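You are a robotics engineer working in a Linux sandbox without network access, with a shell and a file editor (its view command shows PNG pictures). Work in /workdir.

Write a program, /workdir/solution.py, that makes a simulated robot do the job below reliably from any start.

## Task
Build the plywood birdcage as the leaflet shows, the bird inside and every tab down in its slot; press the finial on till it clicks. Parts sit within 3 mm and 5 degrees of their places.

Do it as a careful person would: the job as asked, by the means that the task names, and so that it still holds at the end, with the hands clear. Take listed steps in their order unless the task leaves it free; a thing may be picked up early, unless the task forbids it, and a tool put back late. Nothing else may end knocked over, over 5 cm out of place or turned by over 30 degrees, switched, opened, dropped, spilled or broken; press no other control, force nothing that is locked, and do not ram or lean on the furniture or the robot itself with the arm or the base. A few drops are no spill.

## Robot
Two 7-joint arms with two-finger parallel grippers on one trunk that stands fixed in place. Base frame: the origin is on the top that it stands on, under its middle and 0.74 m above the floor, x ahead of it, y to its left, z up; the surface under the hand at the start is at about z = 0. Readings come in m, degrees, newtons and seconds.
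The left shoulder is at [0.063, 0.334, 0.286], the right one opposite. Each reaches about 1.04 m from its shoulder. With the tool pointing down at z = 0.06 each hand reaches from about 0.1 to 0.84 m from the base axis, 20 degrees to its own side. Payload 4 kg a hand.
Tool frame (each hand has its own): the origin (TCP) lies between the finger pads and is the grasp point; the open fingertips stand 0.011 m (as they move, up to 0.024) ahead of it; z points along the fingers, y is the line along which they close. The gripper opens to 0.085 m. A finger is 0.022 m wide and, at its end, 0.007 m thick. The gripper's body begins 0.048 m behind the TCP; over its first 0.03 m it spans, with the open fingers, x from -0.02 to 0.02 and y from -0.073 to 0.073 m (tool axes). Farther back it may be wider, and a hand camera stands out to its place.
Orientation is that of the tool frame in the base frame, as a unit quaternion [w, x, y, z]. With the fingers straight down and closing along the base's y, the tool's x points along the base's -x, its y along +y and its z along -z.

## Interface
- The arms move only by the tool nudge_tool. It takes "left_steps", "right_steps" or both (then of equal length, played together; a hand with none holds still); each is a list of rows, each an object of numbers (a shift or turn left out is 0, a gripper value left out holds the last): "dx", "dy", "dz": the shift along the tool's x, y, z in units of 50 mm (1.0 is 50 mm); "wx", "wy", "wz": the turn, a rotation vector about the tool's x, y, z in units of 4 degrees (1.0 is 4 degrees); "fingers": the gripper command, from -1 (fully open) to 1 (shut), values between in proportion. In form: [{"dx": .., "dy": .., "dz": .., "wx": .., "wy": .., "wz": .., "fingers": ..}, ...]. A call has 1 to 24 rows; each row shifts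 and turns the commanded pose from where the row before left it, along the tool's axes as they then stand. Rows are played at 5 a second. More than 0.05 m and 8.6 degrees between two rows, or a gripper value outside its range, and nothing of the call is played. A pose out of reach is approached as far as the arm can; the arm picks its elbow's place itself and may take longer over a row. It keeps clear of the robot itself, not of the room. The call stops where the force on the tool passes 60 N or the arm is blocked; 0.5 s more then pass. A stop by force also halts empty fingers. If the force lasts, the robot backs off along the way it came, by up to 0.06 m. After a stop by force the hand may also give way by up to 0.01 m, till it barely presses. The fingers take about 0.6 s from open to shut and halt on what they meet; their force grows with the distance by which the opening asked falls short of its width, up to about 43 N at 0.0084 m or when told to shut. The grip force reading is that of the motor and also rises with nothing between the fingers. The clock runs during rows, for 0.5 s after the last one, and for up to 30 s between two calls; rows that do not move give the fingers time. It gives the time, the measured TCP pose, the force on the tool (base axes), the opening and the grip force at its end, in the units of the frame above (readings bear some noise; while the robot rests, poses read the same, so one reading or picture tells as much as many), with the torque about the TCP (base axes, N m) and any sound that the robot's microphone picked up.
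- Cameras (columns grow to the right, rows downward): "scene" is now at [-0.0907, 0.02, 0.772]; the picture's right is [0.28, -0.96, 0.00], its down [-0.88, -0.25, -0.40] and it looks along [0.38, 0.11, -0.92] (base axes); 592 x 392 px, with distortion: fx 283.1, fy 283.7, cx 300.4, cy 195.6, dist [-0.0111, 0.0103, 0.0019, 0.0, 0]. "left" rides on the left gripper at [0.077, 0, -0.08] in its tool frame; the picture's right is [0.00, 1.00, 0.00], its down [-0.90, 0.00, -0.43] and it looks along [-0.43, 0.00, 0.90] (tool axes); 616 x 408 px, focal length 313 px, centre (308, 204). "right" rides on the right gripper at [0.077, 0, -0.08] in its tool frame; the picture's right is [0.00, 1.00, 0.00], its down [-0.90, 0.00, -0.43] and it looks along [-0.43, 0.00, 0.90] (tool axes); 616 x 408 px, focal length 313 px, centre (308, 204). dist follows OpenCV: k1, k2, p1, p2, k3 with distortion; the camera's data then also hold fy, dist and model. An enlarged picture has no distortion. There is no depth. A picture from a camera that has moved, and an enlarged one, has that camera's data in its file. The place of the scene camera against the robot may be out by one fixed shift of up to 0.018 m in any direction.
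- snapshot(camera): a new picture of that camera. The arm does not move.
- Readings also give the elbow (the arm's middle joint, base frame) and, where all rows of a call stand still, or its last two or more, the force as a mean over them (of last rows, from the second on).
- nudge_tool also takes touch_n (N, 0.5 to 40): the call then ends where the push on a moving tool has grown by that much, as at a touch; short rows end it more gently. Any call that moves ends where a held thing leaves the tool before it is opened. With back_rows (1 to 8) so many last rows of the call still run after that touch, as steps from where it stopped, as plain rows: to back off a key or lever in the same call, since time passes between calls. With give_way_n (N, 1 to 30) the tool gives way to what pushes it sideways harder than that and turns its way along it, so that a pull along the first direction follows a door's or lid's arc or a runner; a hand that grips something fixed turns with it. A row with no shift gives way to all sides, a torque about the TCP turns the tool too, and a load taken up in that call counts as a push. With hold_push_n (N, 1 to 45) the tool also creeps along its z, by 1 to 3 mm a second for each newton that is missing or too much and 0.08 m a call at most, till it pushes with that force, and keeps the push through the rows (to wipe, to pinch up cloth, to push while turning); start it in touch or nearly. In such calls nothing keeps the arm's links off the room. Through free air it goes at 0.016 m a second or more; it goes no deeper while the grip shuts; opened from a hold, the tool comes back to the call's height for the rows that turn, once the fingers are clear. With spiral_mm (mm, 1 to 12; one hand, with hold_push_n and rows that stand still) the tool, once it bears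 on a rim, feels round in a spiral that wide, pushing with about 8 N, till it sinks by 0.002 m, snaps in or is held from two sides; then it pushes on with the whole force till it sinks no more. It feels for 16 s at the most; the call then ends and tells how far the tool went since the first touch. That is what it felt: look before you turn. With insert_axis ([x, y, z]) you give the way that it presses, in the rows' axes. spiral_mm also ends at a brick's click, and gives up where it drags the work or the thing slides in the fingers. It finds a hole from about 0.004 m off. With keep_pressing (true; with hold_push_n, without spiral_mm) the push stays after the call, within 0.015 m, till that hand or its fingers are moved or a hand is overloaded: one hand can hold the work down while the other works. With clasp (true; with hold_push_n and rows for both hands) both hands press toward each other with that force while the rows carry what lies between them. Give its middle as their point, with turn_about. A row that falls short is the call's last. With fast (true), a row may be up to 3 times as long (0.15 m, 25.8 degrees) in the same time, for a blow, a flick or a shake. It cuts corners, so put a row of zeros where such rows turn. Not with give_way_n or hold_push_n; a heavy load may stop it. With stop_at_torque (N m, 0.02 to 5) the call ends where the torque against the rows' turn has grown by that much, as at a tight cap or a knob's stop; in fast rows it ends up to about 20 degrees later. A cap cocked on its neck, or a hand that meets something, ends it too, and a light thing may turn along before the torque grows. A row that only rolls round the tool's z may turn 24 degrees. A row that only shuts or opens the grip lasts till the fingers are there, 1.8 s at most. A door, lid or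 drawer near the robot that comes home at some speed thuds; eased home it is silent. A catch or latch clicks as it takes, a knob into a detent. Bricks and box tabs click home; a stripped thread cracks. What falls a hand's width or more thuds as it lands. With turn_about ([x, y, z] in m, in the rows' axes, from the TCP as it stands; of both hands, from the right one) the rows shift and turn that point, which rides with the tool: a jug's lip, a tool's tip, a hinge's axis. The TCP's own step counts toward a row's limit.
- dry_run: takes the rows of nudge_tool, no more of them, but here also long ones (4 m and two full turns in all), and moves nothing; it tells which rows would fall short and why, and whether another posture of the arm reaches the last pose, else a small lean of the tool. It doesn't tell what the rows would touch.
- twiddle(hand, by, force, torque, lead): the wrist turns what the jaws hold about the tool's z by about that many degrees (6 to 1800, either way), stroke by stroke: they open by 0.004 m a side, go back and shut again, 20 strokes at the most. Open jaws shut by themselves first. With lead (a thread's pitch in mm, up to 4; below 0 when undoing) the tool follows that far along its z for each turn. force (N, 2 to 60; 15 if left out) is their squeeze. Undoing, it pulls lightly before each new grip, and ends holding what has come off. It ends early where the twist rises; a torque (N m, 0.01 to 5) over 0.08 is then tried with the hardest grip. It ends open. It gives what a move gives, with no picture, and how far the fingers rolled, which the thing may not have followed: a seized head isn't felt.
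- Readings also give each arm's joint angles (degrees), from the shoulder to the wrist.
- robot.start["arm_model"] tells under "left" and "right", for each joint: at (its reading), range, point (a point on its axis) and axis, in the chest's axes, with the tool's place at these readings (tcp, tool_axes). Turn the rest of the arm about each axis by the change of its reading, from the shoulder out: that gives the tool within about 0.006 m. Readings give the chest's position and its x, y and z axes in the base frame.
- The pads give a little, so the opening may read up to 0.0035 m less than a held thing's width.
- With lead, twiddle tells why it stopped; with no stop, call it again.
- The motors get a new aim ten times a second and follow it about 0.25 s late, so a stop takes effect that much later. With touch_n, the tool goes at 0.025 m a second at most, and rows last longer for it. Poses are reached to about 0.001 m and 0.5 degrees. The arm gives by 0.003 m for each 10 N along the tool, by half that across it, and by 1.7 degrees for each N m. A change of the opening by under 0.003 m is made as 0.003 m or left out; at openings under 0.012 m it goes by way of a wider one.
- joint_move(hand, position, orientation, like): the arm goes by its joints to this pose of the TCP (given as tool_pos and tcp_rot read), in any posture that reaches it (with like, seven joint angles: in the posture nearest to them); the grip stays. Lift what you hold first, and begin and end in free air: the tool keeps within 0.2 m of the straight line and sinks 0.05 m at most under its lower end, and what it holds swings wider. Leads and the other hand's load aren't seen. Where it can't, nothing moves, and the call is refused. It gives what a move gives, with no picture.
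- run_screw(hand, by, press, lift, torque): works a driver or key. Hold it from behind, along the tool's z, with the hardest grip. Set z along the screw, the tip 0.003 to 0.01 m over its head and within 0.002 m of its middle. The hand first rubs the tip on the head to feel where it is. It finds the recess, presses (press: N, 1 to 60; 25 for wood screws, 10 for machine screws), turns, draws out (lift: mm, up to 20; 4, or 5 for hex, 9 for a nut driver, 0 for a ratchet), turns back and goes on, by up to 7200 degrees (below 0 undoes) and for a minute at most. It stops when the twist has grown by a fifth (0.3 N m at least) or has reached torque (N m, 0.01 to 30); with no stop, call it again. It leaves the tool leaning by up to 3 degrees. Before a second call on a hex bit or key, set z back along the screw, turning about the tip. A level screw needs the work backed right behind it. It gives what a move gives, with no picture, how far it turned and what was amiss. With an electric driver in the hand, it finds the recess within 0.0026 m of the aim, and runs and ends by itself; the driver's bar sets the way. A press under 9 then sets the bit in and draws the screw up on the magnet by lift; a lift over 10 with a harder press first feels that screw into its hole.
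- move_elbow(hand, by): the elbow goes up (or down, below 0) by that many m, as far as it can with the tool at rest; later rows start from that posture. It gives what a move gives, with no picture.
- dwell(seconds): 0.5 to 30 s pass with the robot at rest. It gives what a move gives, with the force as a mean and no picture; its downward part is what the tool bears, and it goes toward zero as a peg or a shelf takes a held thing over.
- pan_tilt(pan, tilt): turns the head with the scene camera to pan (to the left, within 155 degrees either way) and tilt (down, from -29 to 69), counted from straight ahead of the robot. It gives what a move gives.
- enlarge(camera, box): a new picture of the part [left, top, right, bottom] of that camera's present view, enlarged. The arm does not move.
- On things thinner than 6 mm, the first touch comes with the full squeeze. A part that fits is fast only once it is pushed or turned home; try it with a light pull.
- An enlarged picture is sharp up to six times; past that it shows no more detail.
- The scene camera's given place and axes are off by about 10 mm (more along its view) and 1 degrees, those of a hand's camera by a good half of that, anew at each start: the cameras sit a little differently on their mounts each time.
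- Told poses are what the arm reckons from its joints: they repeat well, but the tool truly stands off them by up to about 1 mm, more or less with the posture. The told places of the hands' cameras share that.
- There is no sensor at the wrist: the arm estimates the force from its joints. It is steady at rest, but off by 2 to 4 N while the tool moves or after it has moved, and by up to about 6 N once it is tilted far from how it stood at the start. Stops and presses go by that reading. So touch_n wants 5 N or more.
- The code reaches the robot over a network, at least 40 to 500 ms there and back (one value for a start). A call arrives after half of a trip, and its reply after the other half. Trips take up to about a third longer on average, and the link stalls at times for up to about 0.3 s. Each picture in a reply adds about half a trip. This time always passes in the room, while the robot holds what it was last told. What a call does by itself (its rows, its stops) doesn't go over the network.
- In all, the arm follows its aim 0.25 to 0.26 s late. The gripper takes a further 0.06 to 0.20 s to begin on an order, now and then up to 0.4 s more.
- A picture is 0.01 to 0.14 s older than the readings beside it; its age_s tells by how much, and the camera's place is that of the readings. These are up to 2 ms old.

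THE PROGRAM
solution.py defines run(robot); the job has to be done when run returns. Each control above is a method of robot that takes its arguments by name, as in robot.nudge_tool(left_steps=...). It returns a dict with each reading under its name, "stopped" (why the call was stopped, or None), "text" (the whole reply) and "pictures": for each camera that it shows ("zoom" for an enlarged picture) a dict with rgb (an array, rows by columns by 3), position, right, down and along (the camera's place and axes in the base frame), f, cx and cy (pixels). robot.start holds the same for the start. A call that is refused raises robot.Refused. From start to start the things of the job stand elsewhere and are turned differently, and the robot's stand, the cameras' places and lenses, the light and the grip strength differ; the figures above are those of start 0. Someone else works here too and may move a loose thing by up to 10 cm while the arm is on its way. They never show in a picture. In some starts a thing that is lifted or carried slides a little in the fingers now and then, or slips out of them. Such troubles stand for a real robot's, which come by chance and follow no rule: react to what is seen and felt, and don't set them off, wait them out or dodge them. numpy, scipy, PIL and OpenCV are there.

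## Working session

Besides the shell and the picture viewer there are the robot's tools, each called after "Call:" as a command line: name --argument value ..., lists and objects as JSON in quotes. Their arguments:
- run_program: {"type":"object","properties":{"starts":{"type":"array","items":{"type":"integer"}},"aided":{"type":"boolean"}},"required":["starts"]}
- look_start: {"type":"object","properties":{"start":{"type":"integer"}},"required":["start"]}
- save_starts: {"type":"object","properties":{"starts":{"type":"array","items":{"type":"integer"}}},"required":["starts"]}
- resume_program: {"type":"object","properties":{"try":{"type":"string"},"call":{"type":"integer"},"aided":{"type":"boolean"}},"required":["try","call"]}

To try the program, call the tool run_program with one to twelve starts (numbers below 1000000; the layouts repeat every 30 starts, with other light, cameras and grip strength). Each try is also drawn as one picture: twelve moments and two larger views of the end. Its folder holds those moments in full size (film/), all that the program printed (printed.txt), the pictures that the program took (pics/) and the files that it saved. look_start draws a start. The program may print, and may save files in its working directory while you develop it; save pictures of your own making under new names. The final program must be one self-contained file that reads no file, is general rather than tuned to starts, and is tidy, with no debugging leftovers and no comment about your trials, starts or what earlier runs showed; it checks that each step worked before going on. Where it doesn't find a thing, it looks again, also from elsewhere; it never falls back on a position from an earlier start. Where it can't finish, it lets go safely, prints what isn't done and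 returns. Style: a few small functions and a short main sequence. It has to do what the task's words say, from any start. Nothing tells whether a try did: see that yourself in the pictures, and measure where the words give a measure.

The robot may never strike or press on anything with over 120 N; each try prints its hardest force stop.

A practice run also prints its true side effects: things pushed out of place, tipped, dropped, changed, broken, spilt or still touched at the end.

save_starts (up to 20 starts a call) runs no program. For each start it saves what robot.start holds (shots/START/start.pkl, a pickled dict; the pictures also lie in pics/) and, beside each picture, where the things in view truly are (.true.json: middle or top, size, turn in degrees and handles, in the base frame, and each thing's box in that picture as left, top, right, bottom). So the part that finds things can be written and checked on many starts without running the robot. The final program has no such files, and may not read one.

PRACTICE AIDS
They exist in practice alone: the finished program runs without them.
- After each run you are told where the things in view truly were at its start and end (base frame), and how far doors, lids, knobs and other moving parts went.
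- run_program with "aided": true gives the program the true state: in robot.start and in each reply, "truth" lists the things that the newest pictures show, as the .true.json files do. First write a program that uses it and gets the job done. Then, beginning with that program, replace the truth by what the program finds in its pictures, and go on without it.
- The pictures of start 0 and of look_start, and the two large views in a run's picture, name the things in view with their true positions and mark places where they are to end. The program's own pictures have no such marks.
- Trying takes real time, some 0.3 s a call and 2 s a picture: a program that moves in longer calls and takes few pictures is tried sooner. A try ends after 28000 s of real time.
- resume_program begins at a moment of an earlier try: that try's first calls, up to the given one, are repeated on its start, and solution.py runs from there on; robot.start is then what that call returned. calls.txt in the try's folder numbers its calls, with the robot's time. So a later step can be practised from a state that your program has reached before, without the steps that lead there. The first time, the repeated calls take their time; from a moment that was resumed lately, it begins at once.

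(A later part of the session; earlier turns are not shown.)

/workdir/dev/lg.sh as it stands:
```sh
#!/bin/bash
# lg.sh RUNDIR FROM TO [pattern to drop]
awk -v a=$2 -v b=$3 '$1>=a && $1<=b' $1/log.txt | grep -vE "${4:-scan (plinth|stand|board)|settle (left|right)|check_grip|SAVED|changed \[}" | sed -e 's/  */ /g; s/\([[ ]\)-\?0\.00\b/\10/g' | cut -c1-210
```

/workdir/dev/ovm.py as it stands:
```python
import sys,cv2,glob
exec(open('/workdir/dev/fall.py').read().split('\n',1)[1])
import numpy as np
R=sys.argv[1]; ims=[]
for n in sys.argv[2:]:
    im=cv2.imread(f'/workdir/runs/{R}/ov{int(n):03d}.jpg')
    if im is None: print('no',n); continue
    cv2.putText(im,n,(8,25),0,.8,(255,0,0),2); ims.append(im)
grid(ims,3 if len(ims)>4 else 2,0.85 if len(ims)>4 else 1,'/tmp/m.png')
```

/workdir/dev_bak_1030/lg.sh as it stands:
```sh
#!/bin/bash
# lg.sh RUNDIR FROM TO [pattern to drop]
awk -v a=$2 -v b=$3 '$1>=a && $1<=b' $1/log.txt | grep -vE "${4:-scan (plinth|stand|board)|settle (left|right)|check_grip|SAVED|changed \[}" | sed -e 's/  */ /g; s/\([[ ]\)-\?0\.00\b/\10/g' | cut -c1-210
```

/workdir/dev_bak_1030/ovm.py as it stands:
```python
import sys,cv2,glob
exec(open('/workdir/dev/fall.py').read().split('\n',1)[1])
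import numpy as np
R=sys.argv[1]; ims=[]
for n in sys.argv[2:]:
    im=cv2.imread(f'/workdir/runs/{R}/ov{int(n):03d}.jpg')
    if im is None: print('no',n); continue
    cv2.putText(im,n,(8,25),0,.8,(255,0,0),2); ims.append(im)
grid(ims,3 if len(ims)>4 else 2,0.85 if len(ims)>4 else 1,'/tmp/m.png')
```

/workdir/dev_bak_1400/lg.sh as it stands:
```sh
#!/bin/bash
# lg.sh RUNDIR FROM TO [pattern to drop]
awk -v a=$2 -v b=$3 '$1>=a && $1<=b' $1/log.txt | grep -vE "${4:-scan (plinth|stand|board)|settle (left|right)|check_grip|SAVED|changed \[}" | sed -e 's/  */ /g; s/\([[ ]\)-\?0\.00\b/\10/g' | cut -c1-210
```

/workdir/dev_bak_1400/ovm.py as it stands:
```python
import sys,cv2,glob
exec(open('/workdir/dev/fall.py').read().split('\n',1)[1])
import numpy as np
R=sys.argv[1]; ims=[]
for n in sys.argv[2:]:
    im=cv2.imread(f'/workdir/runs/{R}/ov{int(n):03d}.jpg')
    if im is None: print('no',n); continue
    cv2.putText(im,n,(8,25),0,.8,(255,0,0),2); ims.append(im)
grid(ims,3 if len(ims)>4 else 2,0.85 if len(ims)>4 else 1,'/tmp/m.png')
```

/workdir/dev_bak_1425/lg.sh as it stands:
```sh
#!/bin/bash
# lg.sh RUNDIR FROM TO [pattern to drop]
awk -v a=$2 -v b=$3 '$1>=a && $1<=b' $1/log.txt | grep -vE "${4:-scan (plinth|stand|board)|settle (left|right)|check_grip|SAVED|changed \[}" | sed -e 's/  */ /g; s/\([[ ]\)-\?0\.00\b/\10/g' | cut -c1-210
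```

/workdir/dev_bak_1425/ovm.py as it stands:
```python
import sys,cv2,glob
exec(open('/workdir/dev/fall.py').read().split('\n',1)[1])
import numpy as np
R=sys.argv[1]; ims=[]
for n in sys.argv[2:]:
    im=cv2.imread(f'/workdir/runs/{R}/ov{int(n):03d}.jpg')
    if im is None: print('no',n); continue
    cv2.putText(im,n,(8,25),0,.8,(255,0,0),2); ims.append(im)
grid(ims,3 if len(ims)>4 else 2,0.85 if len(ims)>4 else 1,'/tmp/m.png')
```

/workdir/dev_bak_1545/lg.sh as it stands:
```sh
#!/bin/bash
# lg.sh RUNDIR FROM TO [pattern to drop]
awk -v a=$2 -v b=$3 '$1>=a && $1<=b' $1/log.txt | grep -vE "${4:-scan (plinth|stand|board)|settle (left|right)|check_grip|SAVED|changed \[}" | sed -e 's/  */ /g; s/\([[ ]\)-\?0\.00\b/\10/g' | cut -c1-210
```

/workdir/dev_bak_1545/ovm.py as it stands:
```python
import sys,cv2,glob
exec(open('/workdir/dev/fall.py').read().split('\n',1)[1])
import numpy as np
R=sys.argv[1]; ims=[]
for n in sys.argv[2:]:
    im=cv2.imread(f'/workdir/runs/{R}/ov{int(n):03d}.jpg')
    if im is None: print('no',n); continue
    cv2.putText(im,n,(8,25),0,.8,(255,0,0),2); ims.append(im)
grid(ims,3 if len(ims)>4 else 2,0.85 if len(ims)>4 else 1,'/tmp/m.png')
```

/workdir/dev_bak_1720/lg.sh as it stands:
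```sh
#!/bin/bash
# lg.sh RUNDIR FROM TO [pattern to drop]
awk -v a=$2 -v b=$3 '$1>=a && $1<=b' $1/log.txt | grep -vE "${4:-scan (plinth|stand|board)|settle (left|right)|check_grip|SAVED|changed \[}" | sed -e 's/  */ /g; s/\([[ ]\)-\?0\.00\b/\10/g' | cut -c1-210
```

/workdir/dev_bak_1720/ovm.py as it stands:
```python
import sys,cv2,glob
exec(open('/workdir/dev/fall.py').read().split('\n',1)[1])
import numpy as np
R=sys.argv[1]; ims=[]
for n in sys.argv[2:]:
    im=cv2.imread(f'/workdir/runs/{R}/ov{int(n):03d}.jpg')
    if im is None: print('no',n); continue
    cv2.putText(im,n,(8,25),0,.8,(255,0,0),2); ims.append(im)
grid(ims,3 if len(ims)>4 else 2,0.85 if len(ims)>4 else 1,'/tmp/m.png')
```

```bash
cd /workdir; dev/lg.sh runs/047_start7 198 345 | cut -c1-190 | head -150
```

```text
198 407 ! nudge_tool heard: thud [[-1.5, -0.7, 0.8]] []
198 407 DRILL DROP roof frame [395.27 208.85 241.91 -0.18 -0.13 -109.58]
198 407 TROUBLE drill
198 407 regroup
204 417 best board [0.92 0.92] moved 5.3 [316.27 -133.27 -0.14 -0.01 0 -111.66]
204 417 best stand [0.79 0.78] moved 4.1 [307.71 283.79 0 0 0 -86.55]
204 417 best plinth [0.75 0.75] moved 2.3 [368.95 123.03 -0.11 0 0 -110.57]
204 417 search roof frame
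205 417 changes [[0.41, 0.25], [0.44, 0.29], [0.37, 0.22], [0.38, 0.29], [0.46, 0.24], [0.42, 0.2]] TRUE roof frame-est [21.81 45.31 -227.99] yaw 59.0 tilt 166
206 417 changes [[0.3, 0.29], [0.25, 0.28], [0.35, 0.29], [0.42, 0.15], [0.41, 0.22], [0.4, 0.27]] TRUE roof frame-est [21.81 45.31 -227.99] yaw 59.0 tilt 166
208 426 best roof frame [0.65 0.65 0.65 0.65] moved 8.1 [415.96 254.12 15.64 -13.70 2.24 -121.07]
210 443 best roof frame [0.73 0.73 0.73 0.72] moved 0.7 [415.81 253.74 16.21 -13.62 1.96 -120.86]
210 443 plan job NONE calls 0
210 443 plan raise NONE calls 0
210 443 plan lay0 NONE calls 0
210 443 plan topple NONE calls 0
210 443 plan job NONE calls 0
210 443 plan raise roof frame left k0 seat [244.31 -105.10 22.81 -0.01 0.01 -110.77] on board calls 0
210 443 pick roof frame
214 464 best roof frame [0.71] moved 1.7 [415.86 254.33 14.65 -13.65 1.94 -121.01]
214 464 fit roof frame 0.71 [0.02 -0.01 -0.03 0.15 0.11 0.08] -> [415.81 254.32 14.53 -13.92 1.68 -120.98]
215 465 grasp roof frame
219 472 = gap 0.0281 inhand [-0.25 0 -1.59 0 0.42 0] J [11, 42, -10, 99, 13, 54, -87] TRUE roof frame-est [-0.32 -0.25 -0.28] yaw 59.0 tilt 166 calls 4
219 472 set_down roof frame roof frame
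220 476 carry at [281.10 -120.50 258.20 -179.93 0.09 69.38] calls 1
225 491 let_go TRUE roof frame-est [-0.32 -0.90 -0.81] yaw 69.0 tilt 180 calls 3
225 491 plan job roof frame left k3 seat [368.50 125.28 108.31 -0.05 0 -109.74] on plinth calls 0
225 491 pick roof frame
229 498 best board [0.83 0.83] moved 0.6 [321.69 -134.69 0.41 0 0 -110.76]
231 501 best board [0.96] moved 2.5 [319.59 -133.35 0.59 0 0 -110.61]
231 501 best roof frame [0.70] moved 2.6 [244.29 -106.01 22.75 0.07 -0.19 -110.57]
232 503 grasp roof frame
235 508 = gap 0.0281 inhand [0.36 0 -0.32 0 0.07 0] J [49, 38, -22, 105, 21, 41, -61] TRUE roof frame-est [-0.39 0.24 -0.92] yaw 69.0 tilt 180 calls 3
235 508 insert roof frame
236 511 carry at [344.10 59.70 260.10 179.98 0.11 -19.58] calls 1
237 511 best plinth [0.83 0.83] moved 0.9 [369.20 125.11 0.30 0 -0.02 -109.61]
239 523 lower 7 [5.83 6.03 7.43 -0.04 0 -0.09] [-1.0, 2.3, 2.5] TRUE roof frame-est [0.06 0.38 -0.73] yaw 70.0 tilt 180 calls 1
241 525 best plinth [0.94] moved 0.5 [369.34 124.71 0.49 0.01 0.01 -109.68]
241 525 scan roof frame 0.83 [0 0 0 0 0 0]
241 525 fit roof frame 0.86 [-0.16 0.05 -0.03 0.03 -0.02 -0.02] -> [331.68 20.55 126.36 0.10 -0.02 -109.72]
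241 525 measure_plate inhand [0.41 -0.17 -0.35 -0.02 0.10 0.02] J [28, 25, -21, 110, 12, 47, -36] TRUE roof frame-est [0.33 0.45 -0.36] yaw 70.0 tilt 180 {'afresh': False} calls 4
245 530 settle (0, 0)[0.38 -0.02 -0.23 0.09 -0.03 -0.04] calls 3
246 532 lower 7 [0.54 -0.17 0.37 0.09 -0.03 -0.04] [-0.7, 1.0, 1.6] TRUE roof frame-est [0.03 -0.25 -0.86] yaw 70.0 tilt 180 calls 1
248 535 let_go TRUE roof frame-est [-0.32 -0.70 -0.49] yaw 70.0 tilt 180 calls 2
250 536 best plinth [0.68] moved 1.0 [368.89 125.38 -0.19 -0.01 0 -109.77]
250 536 scan roof frame 0.64 [0 0 -0.50 0 0 0]
250 536 fit roof frame 0.84 [0.63 0.49 1.23 0.09 -0.03 0.17] -> [369.16 124.61 108.54 0.08 -0.03 -109.60]
250 536 sits_right TrueTRUE roof frame-est [0.09 -1.37 0.19] yaw 70.0 tilt 180 calls 2
253 544 plan job slotted arch left k0 seat [368.91 125.37 113.81 -0.01 0 -109.77] on roof frame calls 0
253 544 pick slotted arch
257 554 best board [0.80 0.79] moved 2.4 [321.91 -132.90 0.04 0.02 -0.01 -110.86]
259 557 best board [0.75] moved 0.9 [321.15 -133.23 0.25 0 0.01 -110.70]
259 557 best slotted arch [0.83] moved 0.0 [379.61 -155.33 14.28 0.01 0.29 -110.76]
260 559 grasp slotted arch
263 564 = gap 0.004 inhand [0.57 0 -0.98 0 0.06 0] J [54, 48, -5, 73, 5, 59, -129] TRUE slotted arch-est [-0.43 -0.35 0.17] yaw -111.0 tilt 0 calls 3
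263 564 insert slotted arch
264 568 carry at [369.00 125.50 259.60 179.81 0.13 70.21] calls 1
265 568 best plinth [0.84 0.84] moved 0.4 [368.94 125.11 0.32 0.01 0.03 -109.72]
267 576 lower 7 [0.76 8.19 5.46 -0.10 0.10 -0.07] [-1.6, -1.2, 2.7] TRUE slotted arch-est [-0.37 -0.52 -0.23] yaw -110.0 tilt 0 calls 1
269 578 best plinth [0.79] moved 0.7 [368.95 124.44 0.60 0.01 -0.01 -109.74]
270 579 DRILL DROP slotted arch [368.51 125.39 131.22 0 0.06 -109.79]
271 580 TROUBLE drill
271 580 regroup
277 591 best board [0.93 0.93] moved 4.7 [316.48 -133.12 -0.02 0 0 -111.76]
277 591 best stand [0.92 0.89] moved 3.8 [307.42 283.90 -0.13 -0.01 0 -86.54]
277 591 best plinth [0.83 0.83] moved 1.5 [368.77 122.94 -0.18 0 0.01 -110.75]
279 600 best plinth [0.86 0.86] moved 0.7 [368.53 124.98 0.24 0.01 0.04 -109.81]
281 603 best plinth [0.82] moved 1.1 [368.31 124.15 0.95 -0.01 -0.01 -109.71]
281 603 scan slotted arch 0.70 [0 0 0 0 0 0]
281 603 fit slotted arch 0.80 [-0.26 -0.11 0.13 -0.13 -0.35 -0.11] -> [368.32 124.45 115.08 -0.14 -0.36 -109.82]
281 603 sits_right TrueTRUE slotted arch-est [0.66 0.83 -1.40] yaw -110.0 tilt 0 calls 2
283 608 plan job spiked arch left k2 seat [368.33 124.17 114.95 0.01 -0.01 160.29] on roof frame calls 0
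283 608 pick spiked arch
287 619 best board [0.83 0.83] moved 1.0 [321.75 -132.90 0.67 0 0 -110.83]
289 623 best board [0.89] moved 0.7 [321.59 -133.29 0.13 0.01 0.01 -110.82]
289 623 best spiked arch [0.84] moved 0.2 [435.99 -176.68 14.16 0.06 0.01 -110.82]
290 624 grasp spiked arch
293 629 = gap 0.004 inhand [0.04 0 -0.36 0 0.01 0] J [51, 54, -2, 62, 2, 64, -122] TRUE spiked arch-est [-0.44 -0.95 -0.66] yaw -111.0 tilt 0 calls 3
293 629 insert spiked arch
295 635 ! nudge_tool heard: thud [[-2.0, -0.8, 1.8]] []
295 635 DRILL DROP spiked arch [383.20 42.04 195.03 0.22 -0.22 -176.91]
295 635 TROUBLE drill
295 635 regroup
301 646 best board [0.99 0.99] moved 5.4 [316.20 -133.00 -0.21 -0.02 0 -111.80]
301 646 best stand [0.97 0.89] moved 3.8 [307.43 284.21 -0.17 -0.01 0 -86.49]
301 646 best plinth [0.81 0.81] moved 1.3 [368.69 122.93 -0.13 0.01 0 -110.84]
301 646 search spiked arch
302 646 changes [[0.37, 0.05], [0.41, 0.02], [0.32, 0.06], [0.42, 0.07], [0.43, -0.17], [0.34, 0.01]] TRUE spiked arch-est [-6.26 8.85 -204.97] yaw 163.0 tilt 62
303 646 changes [[0.32, 0.29], [0.27, 0.28], [0.37, 0.3], [0.36, 0.07], [0.43, 0.15], [0.44, 0.1]] TRUE spiked arch-est [-6.26 8.85 -204.97] yaw 163.0 tilt 62
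306 657 best spiked arch [0.91 0.91 0.91 0.90] moved 27.2 [369.75 28.50 5.82 -62.89 -0.78 -17.52]
309 674 best spiked arch [0.93 0.93 0.93 0.93] moved 1.2 [369.17 29.07 4.97 -63.40 -0.04 -17.44]
309 674 plan job NONE calls 0
309 674 plan raise NONE calls 0
309 674 plan lay0 NONE calls 0
309 674 plan lay1 spiked arch right k18 seat [157.00 172.52 2.00 -90.00 0 -150.00] on None calls 0
309 674 pick spiked arch
316 705 best spiked arch [0.81] moved 1.3 [369.61 27.88 4.81 -60.84 0 -17.55]
316 705 fit spiked arch 0.65 [-0.53 0.37 0.86 -0.02 0.37 -0.07] -> [369.41 28.23 4.95 -64.02 -1.03 -17.88]
318 708 grasp spiked arch
322 714 = gap 0.0184 inhand [-0.13 0 -5.95 0 -0.14 0] J [43, 38, -6, 106, 15, 28, -154] TRUE spiked arch-est [-0.22 -0.95 -0.14] yaw 164.0 tilt 63 calls 4
322 714 set_down spiked arch spiked arch
325 728 carry at [128.70 143.40 263.90 -179.90 -20.56 134.67] calls 3
330 744 let_go TRUE spiked arch-est [1.00 -1.00 0] yaw 29.0 tilt 90 calls 2
330 744 search spiked arch
334 758 changes [[0.17, 0.15], [0.34, 0.06], [0.12, 0.14], [0.21, 0.18], [0.39, 0.07], [0.29, 0.07]] TRUE spiked arch-est [1.00 -1.00 0] yaw 29.0 tilt 90
335 758 changes [[0.25, 0.28], [0.3, 0.29], [0.35, 0.29], [0.17, 0.15], [0.22, 0.24], [0.2, 0.29]] TRUE spiked arch-est [1.00 -1.00 0] yaw 29.0 tilt 90
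337 763 best spiked arch [0.99 0.99 0.99 0.99] moved 12.1 [158.80 171.25 3.11 -89.04 0.52 -151.27]
340 780 best spiked arch [0.98 0.98 0.98 0.98] moved 1.1 [158.09 171.18 2.25 -89.34 0.03 -151.34]
340 780 plan job NONE calls 0
340 780 plan raise spiked arch left k5 seat [436.08 -176.84 14.14 0.01 0.01 -110.82] on board calls 0
340 780 pick spiked arch
345 799 best spiked arch [0.82] moved 0.5 [157.93 170.95 1.85 -89.93 -0.01 -151.19]
345 799 fit spiked arch 0.81 [0.07 0.01 0.12 0 -0.01 0] -> [157.93 170.81 1.99 -90.00 0 -151.18]
```

```bash
cd /workdir; python dev/ovm.py 047_start3 211 214 216 310
```

```text
(no output)
```

View /tmp/m.png

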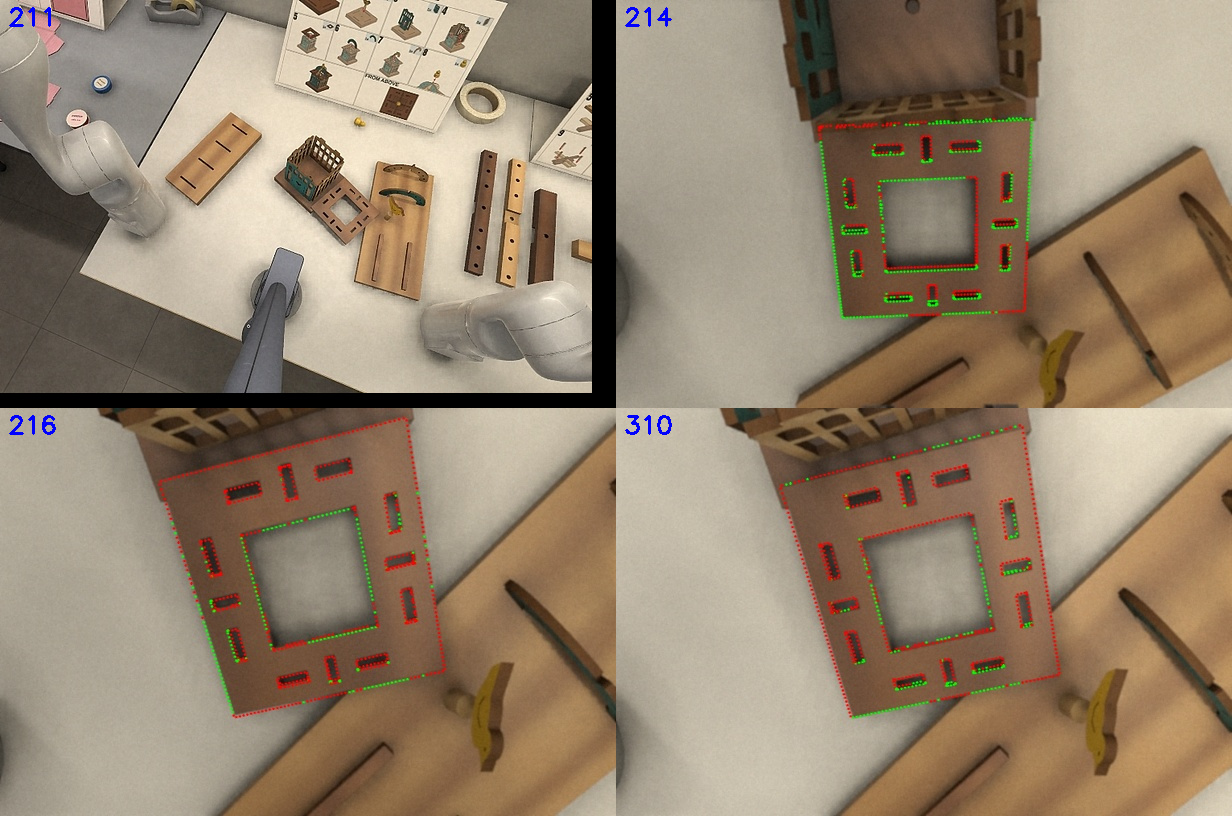

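```bash
cd /workdir; dev/lg.sh runs/047_start7 345 425 | cut -c1-190 | head -75; echo; dev/lg.sh runs/047_start10 195 285 | cut -c1-190 | head -90
```

```text
345 799 best spiked arch [0.82] moved 0.5 [157.93 170.95 1.85 -89.93 -0.01 -151.19]
345 799 fit spiked arch 0.81 [0.07 0.01 0.12 0 -0.01 0] -> [157.93 170.81 1.99 -90.00 0 -151.18]
346 801 grasp spiked arch
350 807 = gap 0.0196 inhand [-1.90 0 -0.89 0 0.03 0] J [62, 50, -21, 115, 32, 68, -7] TRUE spiked arch-est [0.65 0.49 0.35] yaw 29.0 tilt 90 calls 4
350 807 insert spiked arch
351 813 carry at [423.80 -145.50 282.60 -129.94 -32.93 -53.66] calls 1
353 821 best board [0.89] moved 0.7 [321.06 -133.70 0.23 0 0 -110.95]
353 821 scan spiked arch 0.87 [0 0 0 0 0 0]
353 821 fit spiked arch 0.93 [-0.10 -0.49 1.12 -0.19 -0.60 0.12] -> [434.80 -175.66 59.89 -0.39 -0.80 -110.76]
353 821 fit spiked arch 0.93 [0 -0.01 0.05 0.02 0.05 0] -> [434.80 -175.66 59.94 -0.37 -0.75 -110.76]
353 821 measure_raised inhand [-1.84 -0.91 -1.60 -0.40 -0.18 -0.38] J [77, 57, -2, 87, 70, 65, -90] TRUE spiked arch-est [0.93 0.40 -0.94] yaw 69.0 tilt 1 {'afresh': False} calls 2
356 824 settle (0, 0)[-0.55 -0.05 -0.26 -0.14 0.30 0.19] calls 2
361 829 settle (0, 0)[-0.71 0.36 -0.44 -0.53 -0.10 -0.16] calls 5
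362 831 lower 7 [0.12 -0.18 0.43 -0.39 -0.15 -0.27] [-1.7, 1.3, 2.7] TRUE spiked arch-est [0.56 0.54 -0.67] yaw 69.0 tilt 1 calls 1
364 834 let_go TRUE spiked arch-est [0.54 0.50 -0.24] yaw 69.0 tilt 0 calls 2
364 834 plan job spiked arch left k3 seat [368.33 124.17 114.95 -0.01 0.01 -19.71] on roof frame calls 0
364 834 pick spiked arch
369 844 best board [0.83 0.83] moved 1.2 [321.21 -134.30 0.97 -0.01 0.01 -110.85]
371 847 best board [0.74] moved 0.8 [321.94 -134.59 0.80 0.01 0.01 -110.80]
371 847 best spiked arch [0.89] moved 0.2 [436.25 -178.01 14.83 0.14 -0.04 -111.04]
372 848 grasp spiked arch
375 853 = gap 0.004 inhand [0.04 0 0.29 0 -0.16 0] J [45, 54, -15, 62, 13, 65, 51] TRUE spiked arch-est [0.70 0.64 -1.47] yaw 69.0 tilt 0 calls 3
375 853 insert spiked arch
377 861 carry at [351.60 129.80 260.60 -179.89 0.02 -19.58] calls 2
378 861 best plinth [0.36 0.36] moved 0.0 [368.31 124.15 0 0 0 -109.71]
378 861 TROUBLE the plinth is not where it was
378 861 regroup
383 871 best board [0.95 0.95] moved 6.0 [316.21 -132.99 -0.20 -0.02 0 -111.78]
383 871 best stand [0.92 0.89] moved 3.8 [307.43 283.86 -0.12 -0.01 0 -86.50]
383 871 best plinth [0.51 0.50] moved 4.0 [368.36 120.16 0.04 -0.01 0.02 -112.23]
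383 871 insert spiked arch
384 880 carry at [351.30 129.80 258.10 179.87 0.09 -19.34] calls 1
385 880 best plinth [0.40 0.40] moved 0.0 [368.31 124.15 0 0 0 -109.71]
385 880 TROUBLE the plinth is not where it was
385 880 regroup
388 887 best board [0.95 0.95] moved 6.0 [316.18 -133.00 -0.19 -0.02 0 -111.78]
388 887 best stand [0.91 0.89] moved 3.8 [307.46 283.86 -0.11 -0.01 0 -86.50]
388 887 best plinth [0.49 0.47] moved 4.1 [368.05 120.02 0.07 -0.01 0.02 -111.98]
388 887 insert spiked arch
389 896 carry at [350.10 131.90 260.80 179.97 -0.47 -19.81] calls 1
390 896 best plinth [0.41 0.39] moved 0.0 [368.31 124.15 0 0 0 -109.71]
390 896 TROUBLE the plinth is not where it was
390 896 regroup
393 904 best board [0.95 0.95] moved 5.9 [316.21 -133.05 -0.17 -0.02 0 -111.78]
393 904 best stand [0.92 0.89] moved 3.8 [307.46 283.85 -0.11 -0.01 0 -86.48]
393 904 best plinth [0.50 0.49] moved 4.1 [368.27 120.02 0.04 -0.01 0.02 -112.28]
393 904 insert spiked arch
394 912 carry at [351.80 130.00 259.20 -179.93 0.25 -19.56] calls 1
395 912 best plinth [0.39 0.38] moved 0.0 [368.31 124.15 0 0 0 -109.71]
395 912 TROUBLE the plinth is not where it was
395 912 regroup
398 920 best board [0.94 0.94] moved 6.0 [316.19 -132.98 -0.18 -0.02 0 -111.82]
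398 920 best stand [0.94 0.89] moved 3.8 [307.45 283.99 -0.12 -0.01 0 -86.53]
398 920 best plinth [0.51 0.51] moved 3.9 [368.08 120.25 0.05 -0.01 0.02 -112.10]
398 920 insert spiked arch
399 929 carry at [351.90 128.90 260.40 179.93 -0.25 -19.45] calls 1
400 929 best plinth [0.39 0.37] moved 0.0 [368.31 124.15 0 0 0 -109.71]
400 929 TROUBLE the plinth is not where it was
400 929 regroup
403 935 best board [0.95 0.95] moved 6.0 [316.11 -133.04 -0.21 -0.02 0 -111.78]
403 935 best stand [0.91 0.88] moved 3.8 [307.46 283.76 -0.11 -0.01 0 -86.50]
403 935 best plinth [0.50 0.50] moved 4.1 [368.40 120.02 0.06 -0.01 0.02 -112.27]
403 935 insert spiked arch
404 944 carry at [351.10 128.80 258.70 179.98 0.11 -19.81] calls 1
405 944 best plinth [0.38 0.36] moved 0.0 [368.31 124.15 0 0 0 -109.71]
405 944 TROUBLE the plinth is not where it was
405 944 regroup
408 951 best board [0.94 0.94] moved 6.0 [316.13 -133.01 -0.22 -0.02 0 -111.80]
408 951 best stand [0.88 0.83] moved 3.9 [307.47 283.59 -0.07 -0.01 0 -86.38]
408 951 best plinth [0.51 0.49] moved 4.1 [367.90 120.06 0.08 -0.01 0.02 -112.01]
408 951 insert spiked arch
409 961 carry at [350.30 131.20 258.40 179.95 -0.36 -19.70] calls 1
410 961 best plinth [0.40 0.39] moved 0.0 [368.31 124.15 0 0 0 -109.71]
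410 961 TROUBLE the plinth is not where it was
410 961 regroup

195 422 DRILL DROP roof frame [220.44 26.80 139.94 0.06 0 -89.66]
196 424 TROUBLE drill
196 424 regroup
203 439 best board [0.82 0.82] moved 9.0 [244.80 -189.16 -0.21 -0.01 0 -80.98]
203 439 best stand [0.86 0.83] moved 5.9 [343.31 203.95 -0.30 -0.01 -0.01 -109.71]
203 439 best plinth [0.60 0.40] moved 14.1 [226.02 26.80 -0.21 0 0 -90.34]
207 455 best plinth [0.43 0.39] moved 0.0 [213.51 33.20 0 0 0 -89.85]
207 455 regroup
213 471 best board [0.82 0.82] moved 9.0 [244.79 -189.12 -0.20 -0.01 0 -80.98]
213 471 best stand [0.85 0.82] moved 5.9 [343.32 203.97 -0.30 -0.01 -0.01 -109.68]
213 471 best plinth [0.59 0.40] moved 14.1 [225.99 26.73 -0.21 0 0 -90.40]
217 486 best plinth [0.40 0.40] moved 0.0 [213.51 33.20 0 0 0 -89.85]
217 486 regroup
223 502 best board [0.83 0.82] moved 9.0 [244.79 -189.15 -0.20 -0.01 0 -80.99]
223 502 best stand [0.85 0.83] moved 6.2 [343.85 203.73 -0.30 -0.01 -0.01 -109.70]
223 502 best plinth [0.60 0.38] moved 14.0 [225.99 26.80 -0.22 0 0 -90.57]
227 517 best plinth [0.42 0.39] moved 0.0 [213.51 33.20 0 0 0 -89.85]
227 517 regroup
233 533 best board [0.83 0.83] moved 9.0 [244.79 -189.18 -0.21 -0.01 0 -81.00]
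233 533 best stand [0.85 0.84] moved 6.2 [343.86 203.73 -0.30 -0.01 -0.01 -109.69]
233 533 best plinth [0.59 0.38] moved 14.0 [225.98 26.82 -0.23 0 0 -90.57]
237 549 best plinth [0.42 0.40] moved 0.0 [213.51 33.20 0 0 0 -89.85]
237 549 regroup
243 565 best board [0.83 0.82] moved 9.0 [244.81 -189.14 -0.19 -0.01 0 -80.97]
243 565 best stand [0.86 0.83] moved 5.9 [343.25 204.00 -0.30 -0.01 -0.01 -109.71]
243 565 best plinth [0.58 0.39] moved 14.0 [225.99 26.78 -0.21 0 0 -90.48]
247 581 best plinth [0.48 0.38] moved 11.3 [223.54 28.79 2.80 0.02 0 -89.81]
249 584 best plinth [0.19] moved 0.0 [223.54 28.79 2.80 0.02 0 -89.81]
249 584 scan roof frame 0.39 [0 0 2.00 0 0 0]
249 584 fit roof frame 0.76 [1.51 -1.50 2.77 0.12 0.05 0.12] -> [222.00 27.27 115.57 0.15 0.05 -89.69]
249 584 sits_right FalseTRUE roof frame-est [0 -0.27 -0.57] yaw -90.0 tilt 0 calls 2
249 584 plan job roof frame right k0 seat [223.50 28.79 110.80 0.02 0 -89.81] on plinth calls 0
249 584 pick roof frame
257 611 best plinth [0.53 0.53] moved 6.9 [227.78 34.18 0.19 0 0 -89.81]
260 615 best plinth [0.51] moved 0.7 [227.17 33.79 0.20 0 0 -89.63]
260 615 best roof frame [0.70] moved 6.9 [221.31 27.32 114.86 -0.02 -0.38 -89.49]
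261 617 grasp roof frame
264 622 = gap 0.0281 inhand [0.80 0 -0.15 0 -0.14 0] J [41, 26, -27, 105, 15, 52, 15] TRUE roof frame-est [0.12 -0.48 -0.11] yaw -90.0 tilt 0 calls 3
264 622 insert roof frame
265 625 carry at [157.40 31.80 258.80 179.67 -0.32 90.65] calls 1
266 625 best plinth [0.75 0.35] moved 13.3 [213.91 34.05 -0.11 0 0.01 -89.81]
267 628 carry at [143.80 33.00 260.20 -179.68 0 90.16] calls 1
269 639 lower 7 [6.16 6.11 6.98 -0.16 -0.14 -0.11] [0.7, -0.7, 1.2] TRUE roof frame-est [-0.06 -0.90 0.13] yaw -90.0 tilt 0 calls 1
271 641 best plinth [0.90] moved 1.3 [213.56 34.04 1.10 0.04 -0.04 -89.71]
271 641 scan roof frame 0.50 [0.22 0 0.01 0 0.50 0]
271 641 fit roof frame 0.71 [-0.17 -0.64 0.12 -0.14 -0.32 0.13] -> [102.88 33.57 127.15 -0.06 0.13 -89.79]
271 641 measure_plate inhand [0.78 -0.60 -0.71 0.14 0.05 -0.13] J [56, 24, -28, 114, 16, 46, -3] TRUE roof frame-est [1.12 -0.57 -1.15] yaw -90.0 tilt 0 {'afresh': False} calls 4
273 644 settle (0, 0)[0.20 0.30 0.45 -0.10 0.17 0] calls 1
274 647 lower 7 [0.63 0.52 -0.81 -0.02 0.09 0] [-0.7, 1.5, 0.4] TRUE roof frame-est [0.99 -0.49 -0.30] yaw -90.0 tilt 0 calls 1
276 649 let_go TRUE roof frame-est [1.52 -1.12 -1.10] yaw -90.0 tilt 0 calls 2
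278 651 best plinth [0.81] moved 1.7 [213.37 33.31 -0.43 0 0 -89.61]
278 651 scan roof frame 0.80 [0 0 0 0 0 0]
278 651 fit roof frame 0.86 [-0.03 0.28 0.04 0.04 -0.15 -0.12] -> [213.64 33.34 107.61 0.04 -0.15 -89.73]
278 651 sits_right TrueTRUE roof frame-est [1.64 -0.31 0.43] yaw -90.0 tilt 0 calls 2
282 662 plan job slotted arch left k1 seat [213.36 33.31 113.57 0 0 -89.61] on roof frame calls 0
282 662 pick slotted arch
```

```bash
cd /workdir; awk '$1>=310 && $1<=333' runs/047_start7/trace.txt | cut -c1-200; python dev/ovm.py 047_start7 302 306 316 334 378 383; ls runs/047_start7/film
```

```text
310 686.9 nudge l 19 [320.40 632.80 331.20 -179.86 0.31 49.69] [-35, 13, 19, 88, -4, 80, 4] elb [0.1339, 0.3879, 0.696] F [-0.5, -0.1, 0.4] gap 0.018 
311 688.5 nudge l 1 [316.10 634.50 333.40 179.80 -0.16 50.16] [-35, 12, 19, 88, -4, 80, 4] elb [0.1301, 0.386, 0.697] F [-1.4, 0.8, 1.1] gap 0.018 
312 690.2 joint l 0 [316.40 633.50 332.80 179.95 -0.10 50.16] [-50, 12, 0, 88, 0, 80, 0] elb [0.1122, 0.3999, 0.6969] F [-1.1, 0.1, 2.3] gap 0.018 
313 691.2 nudge r 1 [316.20 -632.30 332.90 179.90 -0.05 -49.80] [-49, 12, 1, 88, 0, 80, 0] elb [0.1132, -0.3988, 0.6979] F [2.8, 1.0, 1.9] gap 0.0288 
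314 697.4 nudge r 23 [400.10 12.50 261.80 -173.24 5.62 -93.00] [21, 24, -37, 90, 19, 62, -155] elb [0.2199, -0.276, 0.6709] F [2.1, 1.3, 0.5] gap 0.0288 
315 705.3 nudge r 5 [400.70 13.10 78.20 -173.18 5.57 -93.49] [35, 36, -16, 106, 21, 32, -159] elb [0.2661, -0.1911, 0.626] F [2.9, 0.0, 3.0] gap 0.0288 
317 706.7 nudge r 1 [402.20 14.00 74.80 -172.44 5.51 -93.38] [38, 36, -12, 106, 20, 30, -158] elb [0.259, -0.1821, 0.625] F [2.3, -0.1, 2.9] gap 0.0288 
318 707.5 nudge r 1 [400.10 13.50 74.40 -172.70 4.80 -93.92] [38, 36, -12, 106, 20, 31, -158] elb [0.258, -0.1789, 0.6249] F [1.9, 0.2, 1.1] gap 0.0288 
319 709.8 nudge r 5 [406.70 17.10 35.10 -172.69 4.65 -94.01] [42, 41, -6, 106, 16, 26, -155] elb [0.268, -0.1479, 0.604] F [1.8, 0.6, 2.4] gap 0.0288 
320 711.2 nudge r 4 [407.10 17.30 29.30 -172.78 4.88 -93.92] [42, 42, -6, 106, 16, 24, -155] elb [0.2701, -0.1451, 0.6001] F [4.0, 1.2, 4.1] gap 0.0288 
321 712.3 nudge r 1 [407.20 17.10 29.30 -172.21 4.82 -93.98] [43, 42, -5, 107, 16, 24, -155] elb [0.267, -0.143, 0.601] F [5.0, 0.8, 4.9] gap 0.0184 
322 713.7 nudge r 4 [406.70 16.40 58.30 -172.12 4.74 -93.90] [43, 38, -6, 106, 15, 28, -154] elb [0.2542, -0.158, 0.6171] F [1.9, 1.6, 1.3] gap 0.0184 
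323 719.6 nudge r 21 [286.40 71.40 261.20 -170.75 1.26 5.74] [28, 23, -39, 92, 10, 62, -63] elb [0.207, -0.2589, 0.674] F [2.3, 0.1, 1.8] gap 0.0184 
324 724.5 nudge r 21 [128.40 143.40 263.80 -179.92 -20.57 134.78] [25, 41, -78, 94, 31, 61, 29] elb [0.3111, -0.225, 0.6068] F [3.4, 0.5, 0.7] gap 0.0184 
325 727.7 move_ r 0 [128.70 143.40 263.90 -179.90 -20.56 134.67] [60, 20, -13, 95, -17, 57, 71] elb [0.1352, -0.2111, 0.6831] F [3.5, 1.5, 0.1] gap 0.0184 
326 737.0 nudge r 11 [129.30 142.50 47.80 179.97 -19.94 135.37] [58, 41, -17, 110, -19, 22, 82] elb [0.208, -0.0988, 0.605] F [3.1, 0.7, 3.9] gap 0.0184 
327 740.0 nudge r 12 [128.60 143.20 26.70 -179.94 -19.94 134.83] [58, 44, -17, 111, -19, 19, 82] elb [0.217, -0.0859, 0.5911] F [2.9, 1.6, 2.4] gap 0.0184 stopped in row 12 (right hand): the force on 
328 741.5 nudge r 4 [128.70 143.00 26.70 179.82 -20.28 134.87] [57, 44, -18, 111, -19, 18, 83] elb [0.221, -0.0879, 0.5899] F [2.2, 0.7, 3.5] gap 0.0184 stopped in row 4 (right hand): the force on the
329 742.6 nudge r 1 [128.70 142.90 26.60 179.82 -20.28 134.87] [58, 44, -18, 111, -19, 18, 83] elb [0.221, -0.0879, 0.5899] F [2.1, 1.2, 2.6] gap 0.0288 
330 743.9 nudge r 3 [140.00 132.00 69.00 179.82 -20.28 134.87] [55, 38, -18, 111, -18, 24, 82] elb [0.2109, -0.122, 0.619] F [2.7, 0.5, 0.6] gap 0.0288 
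331 750.1 nudge r 24 [299.70 -153.50 294.00 -173.51 -9.98 52.46] [30, -5, 5, 115, -11, 64, 32] elb [0.033, -0.3521, 0.7051] F [2.0, 2.4, 0.5] gap 0.0288 
332 755.4 nudge r 23 [315.90 -632.20 335.40 179.85 0.06 -49.80] [-11, 15, 50, 89, -11, 82, 13] elb [0.1669, -0.3589, 0.692] F [2.8, 2.4, 1.7] gap 0.0288 
333 758.5 joint r 0 [316.00 -632.50 333.30 -179.80 -0.16 -50.16] [-50, 12, 1, 88, 0, 80, 0] elb [0.1111, -0.398, 0.6979] F [2.7, 1.8, -0.5] gap 0.0288 
00_0s.png
01_43s.png
02_90s.png
03_127s.png
04_182s.png
05_256s.png
06_360s.png
07_501s.png
08_697s.png
09_821s.png
10_967s.png
11_1120s.png
```

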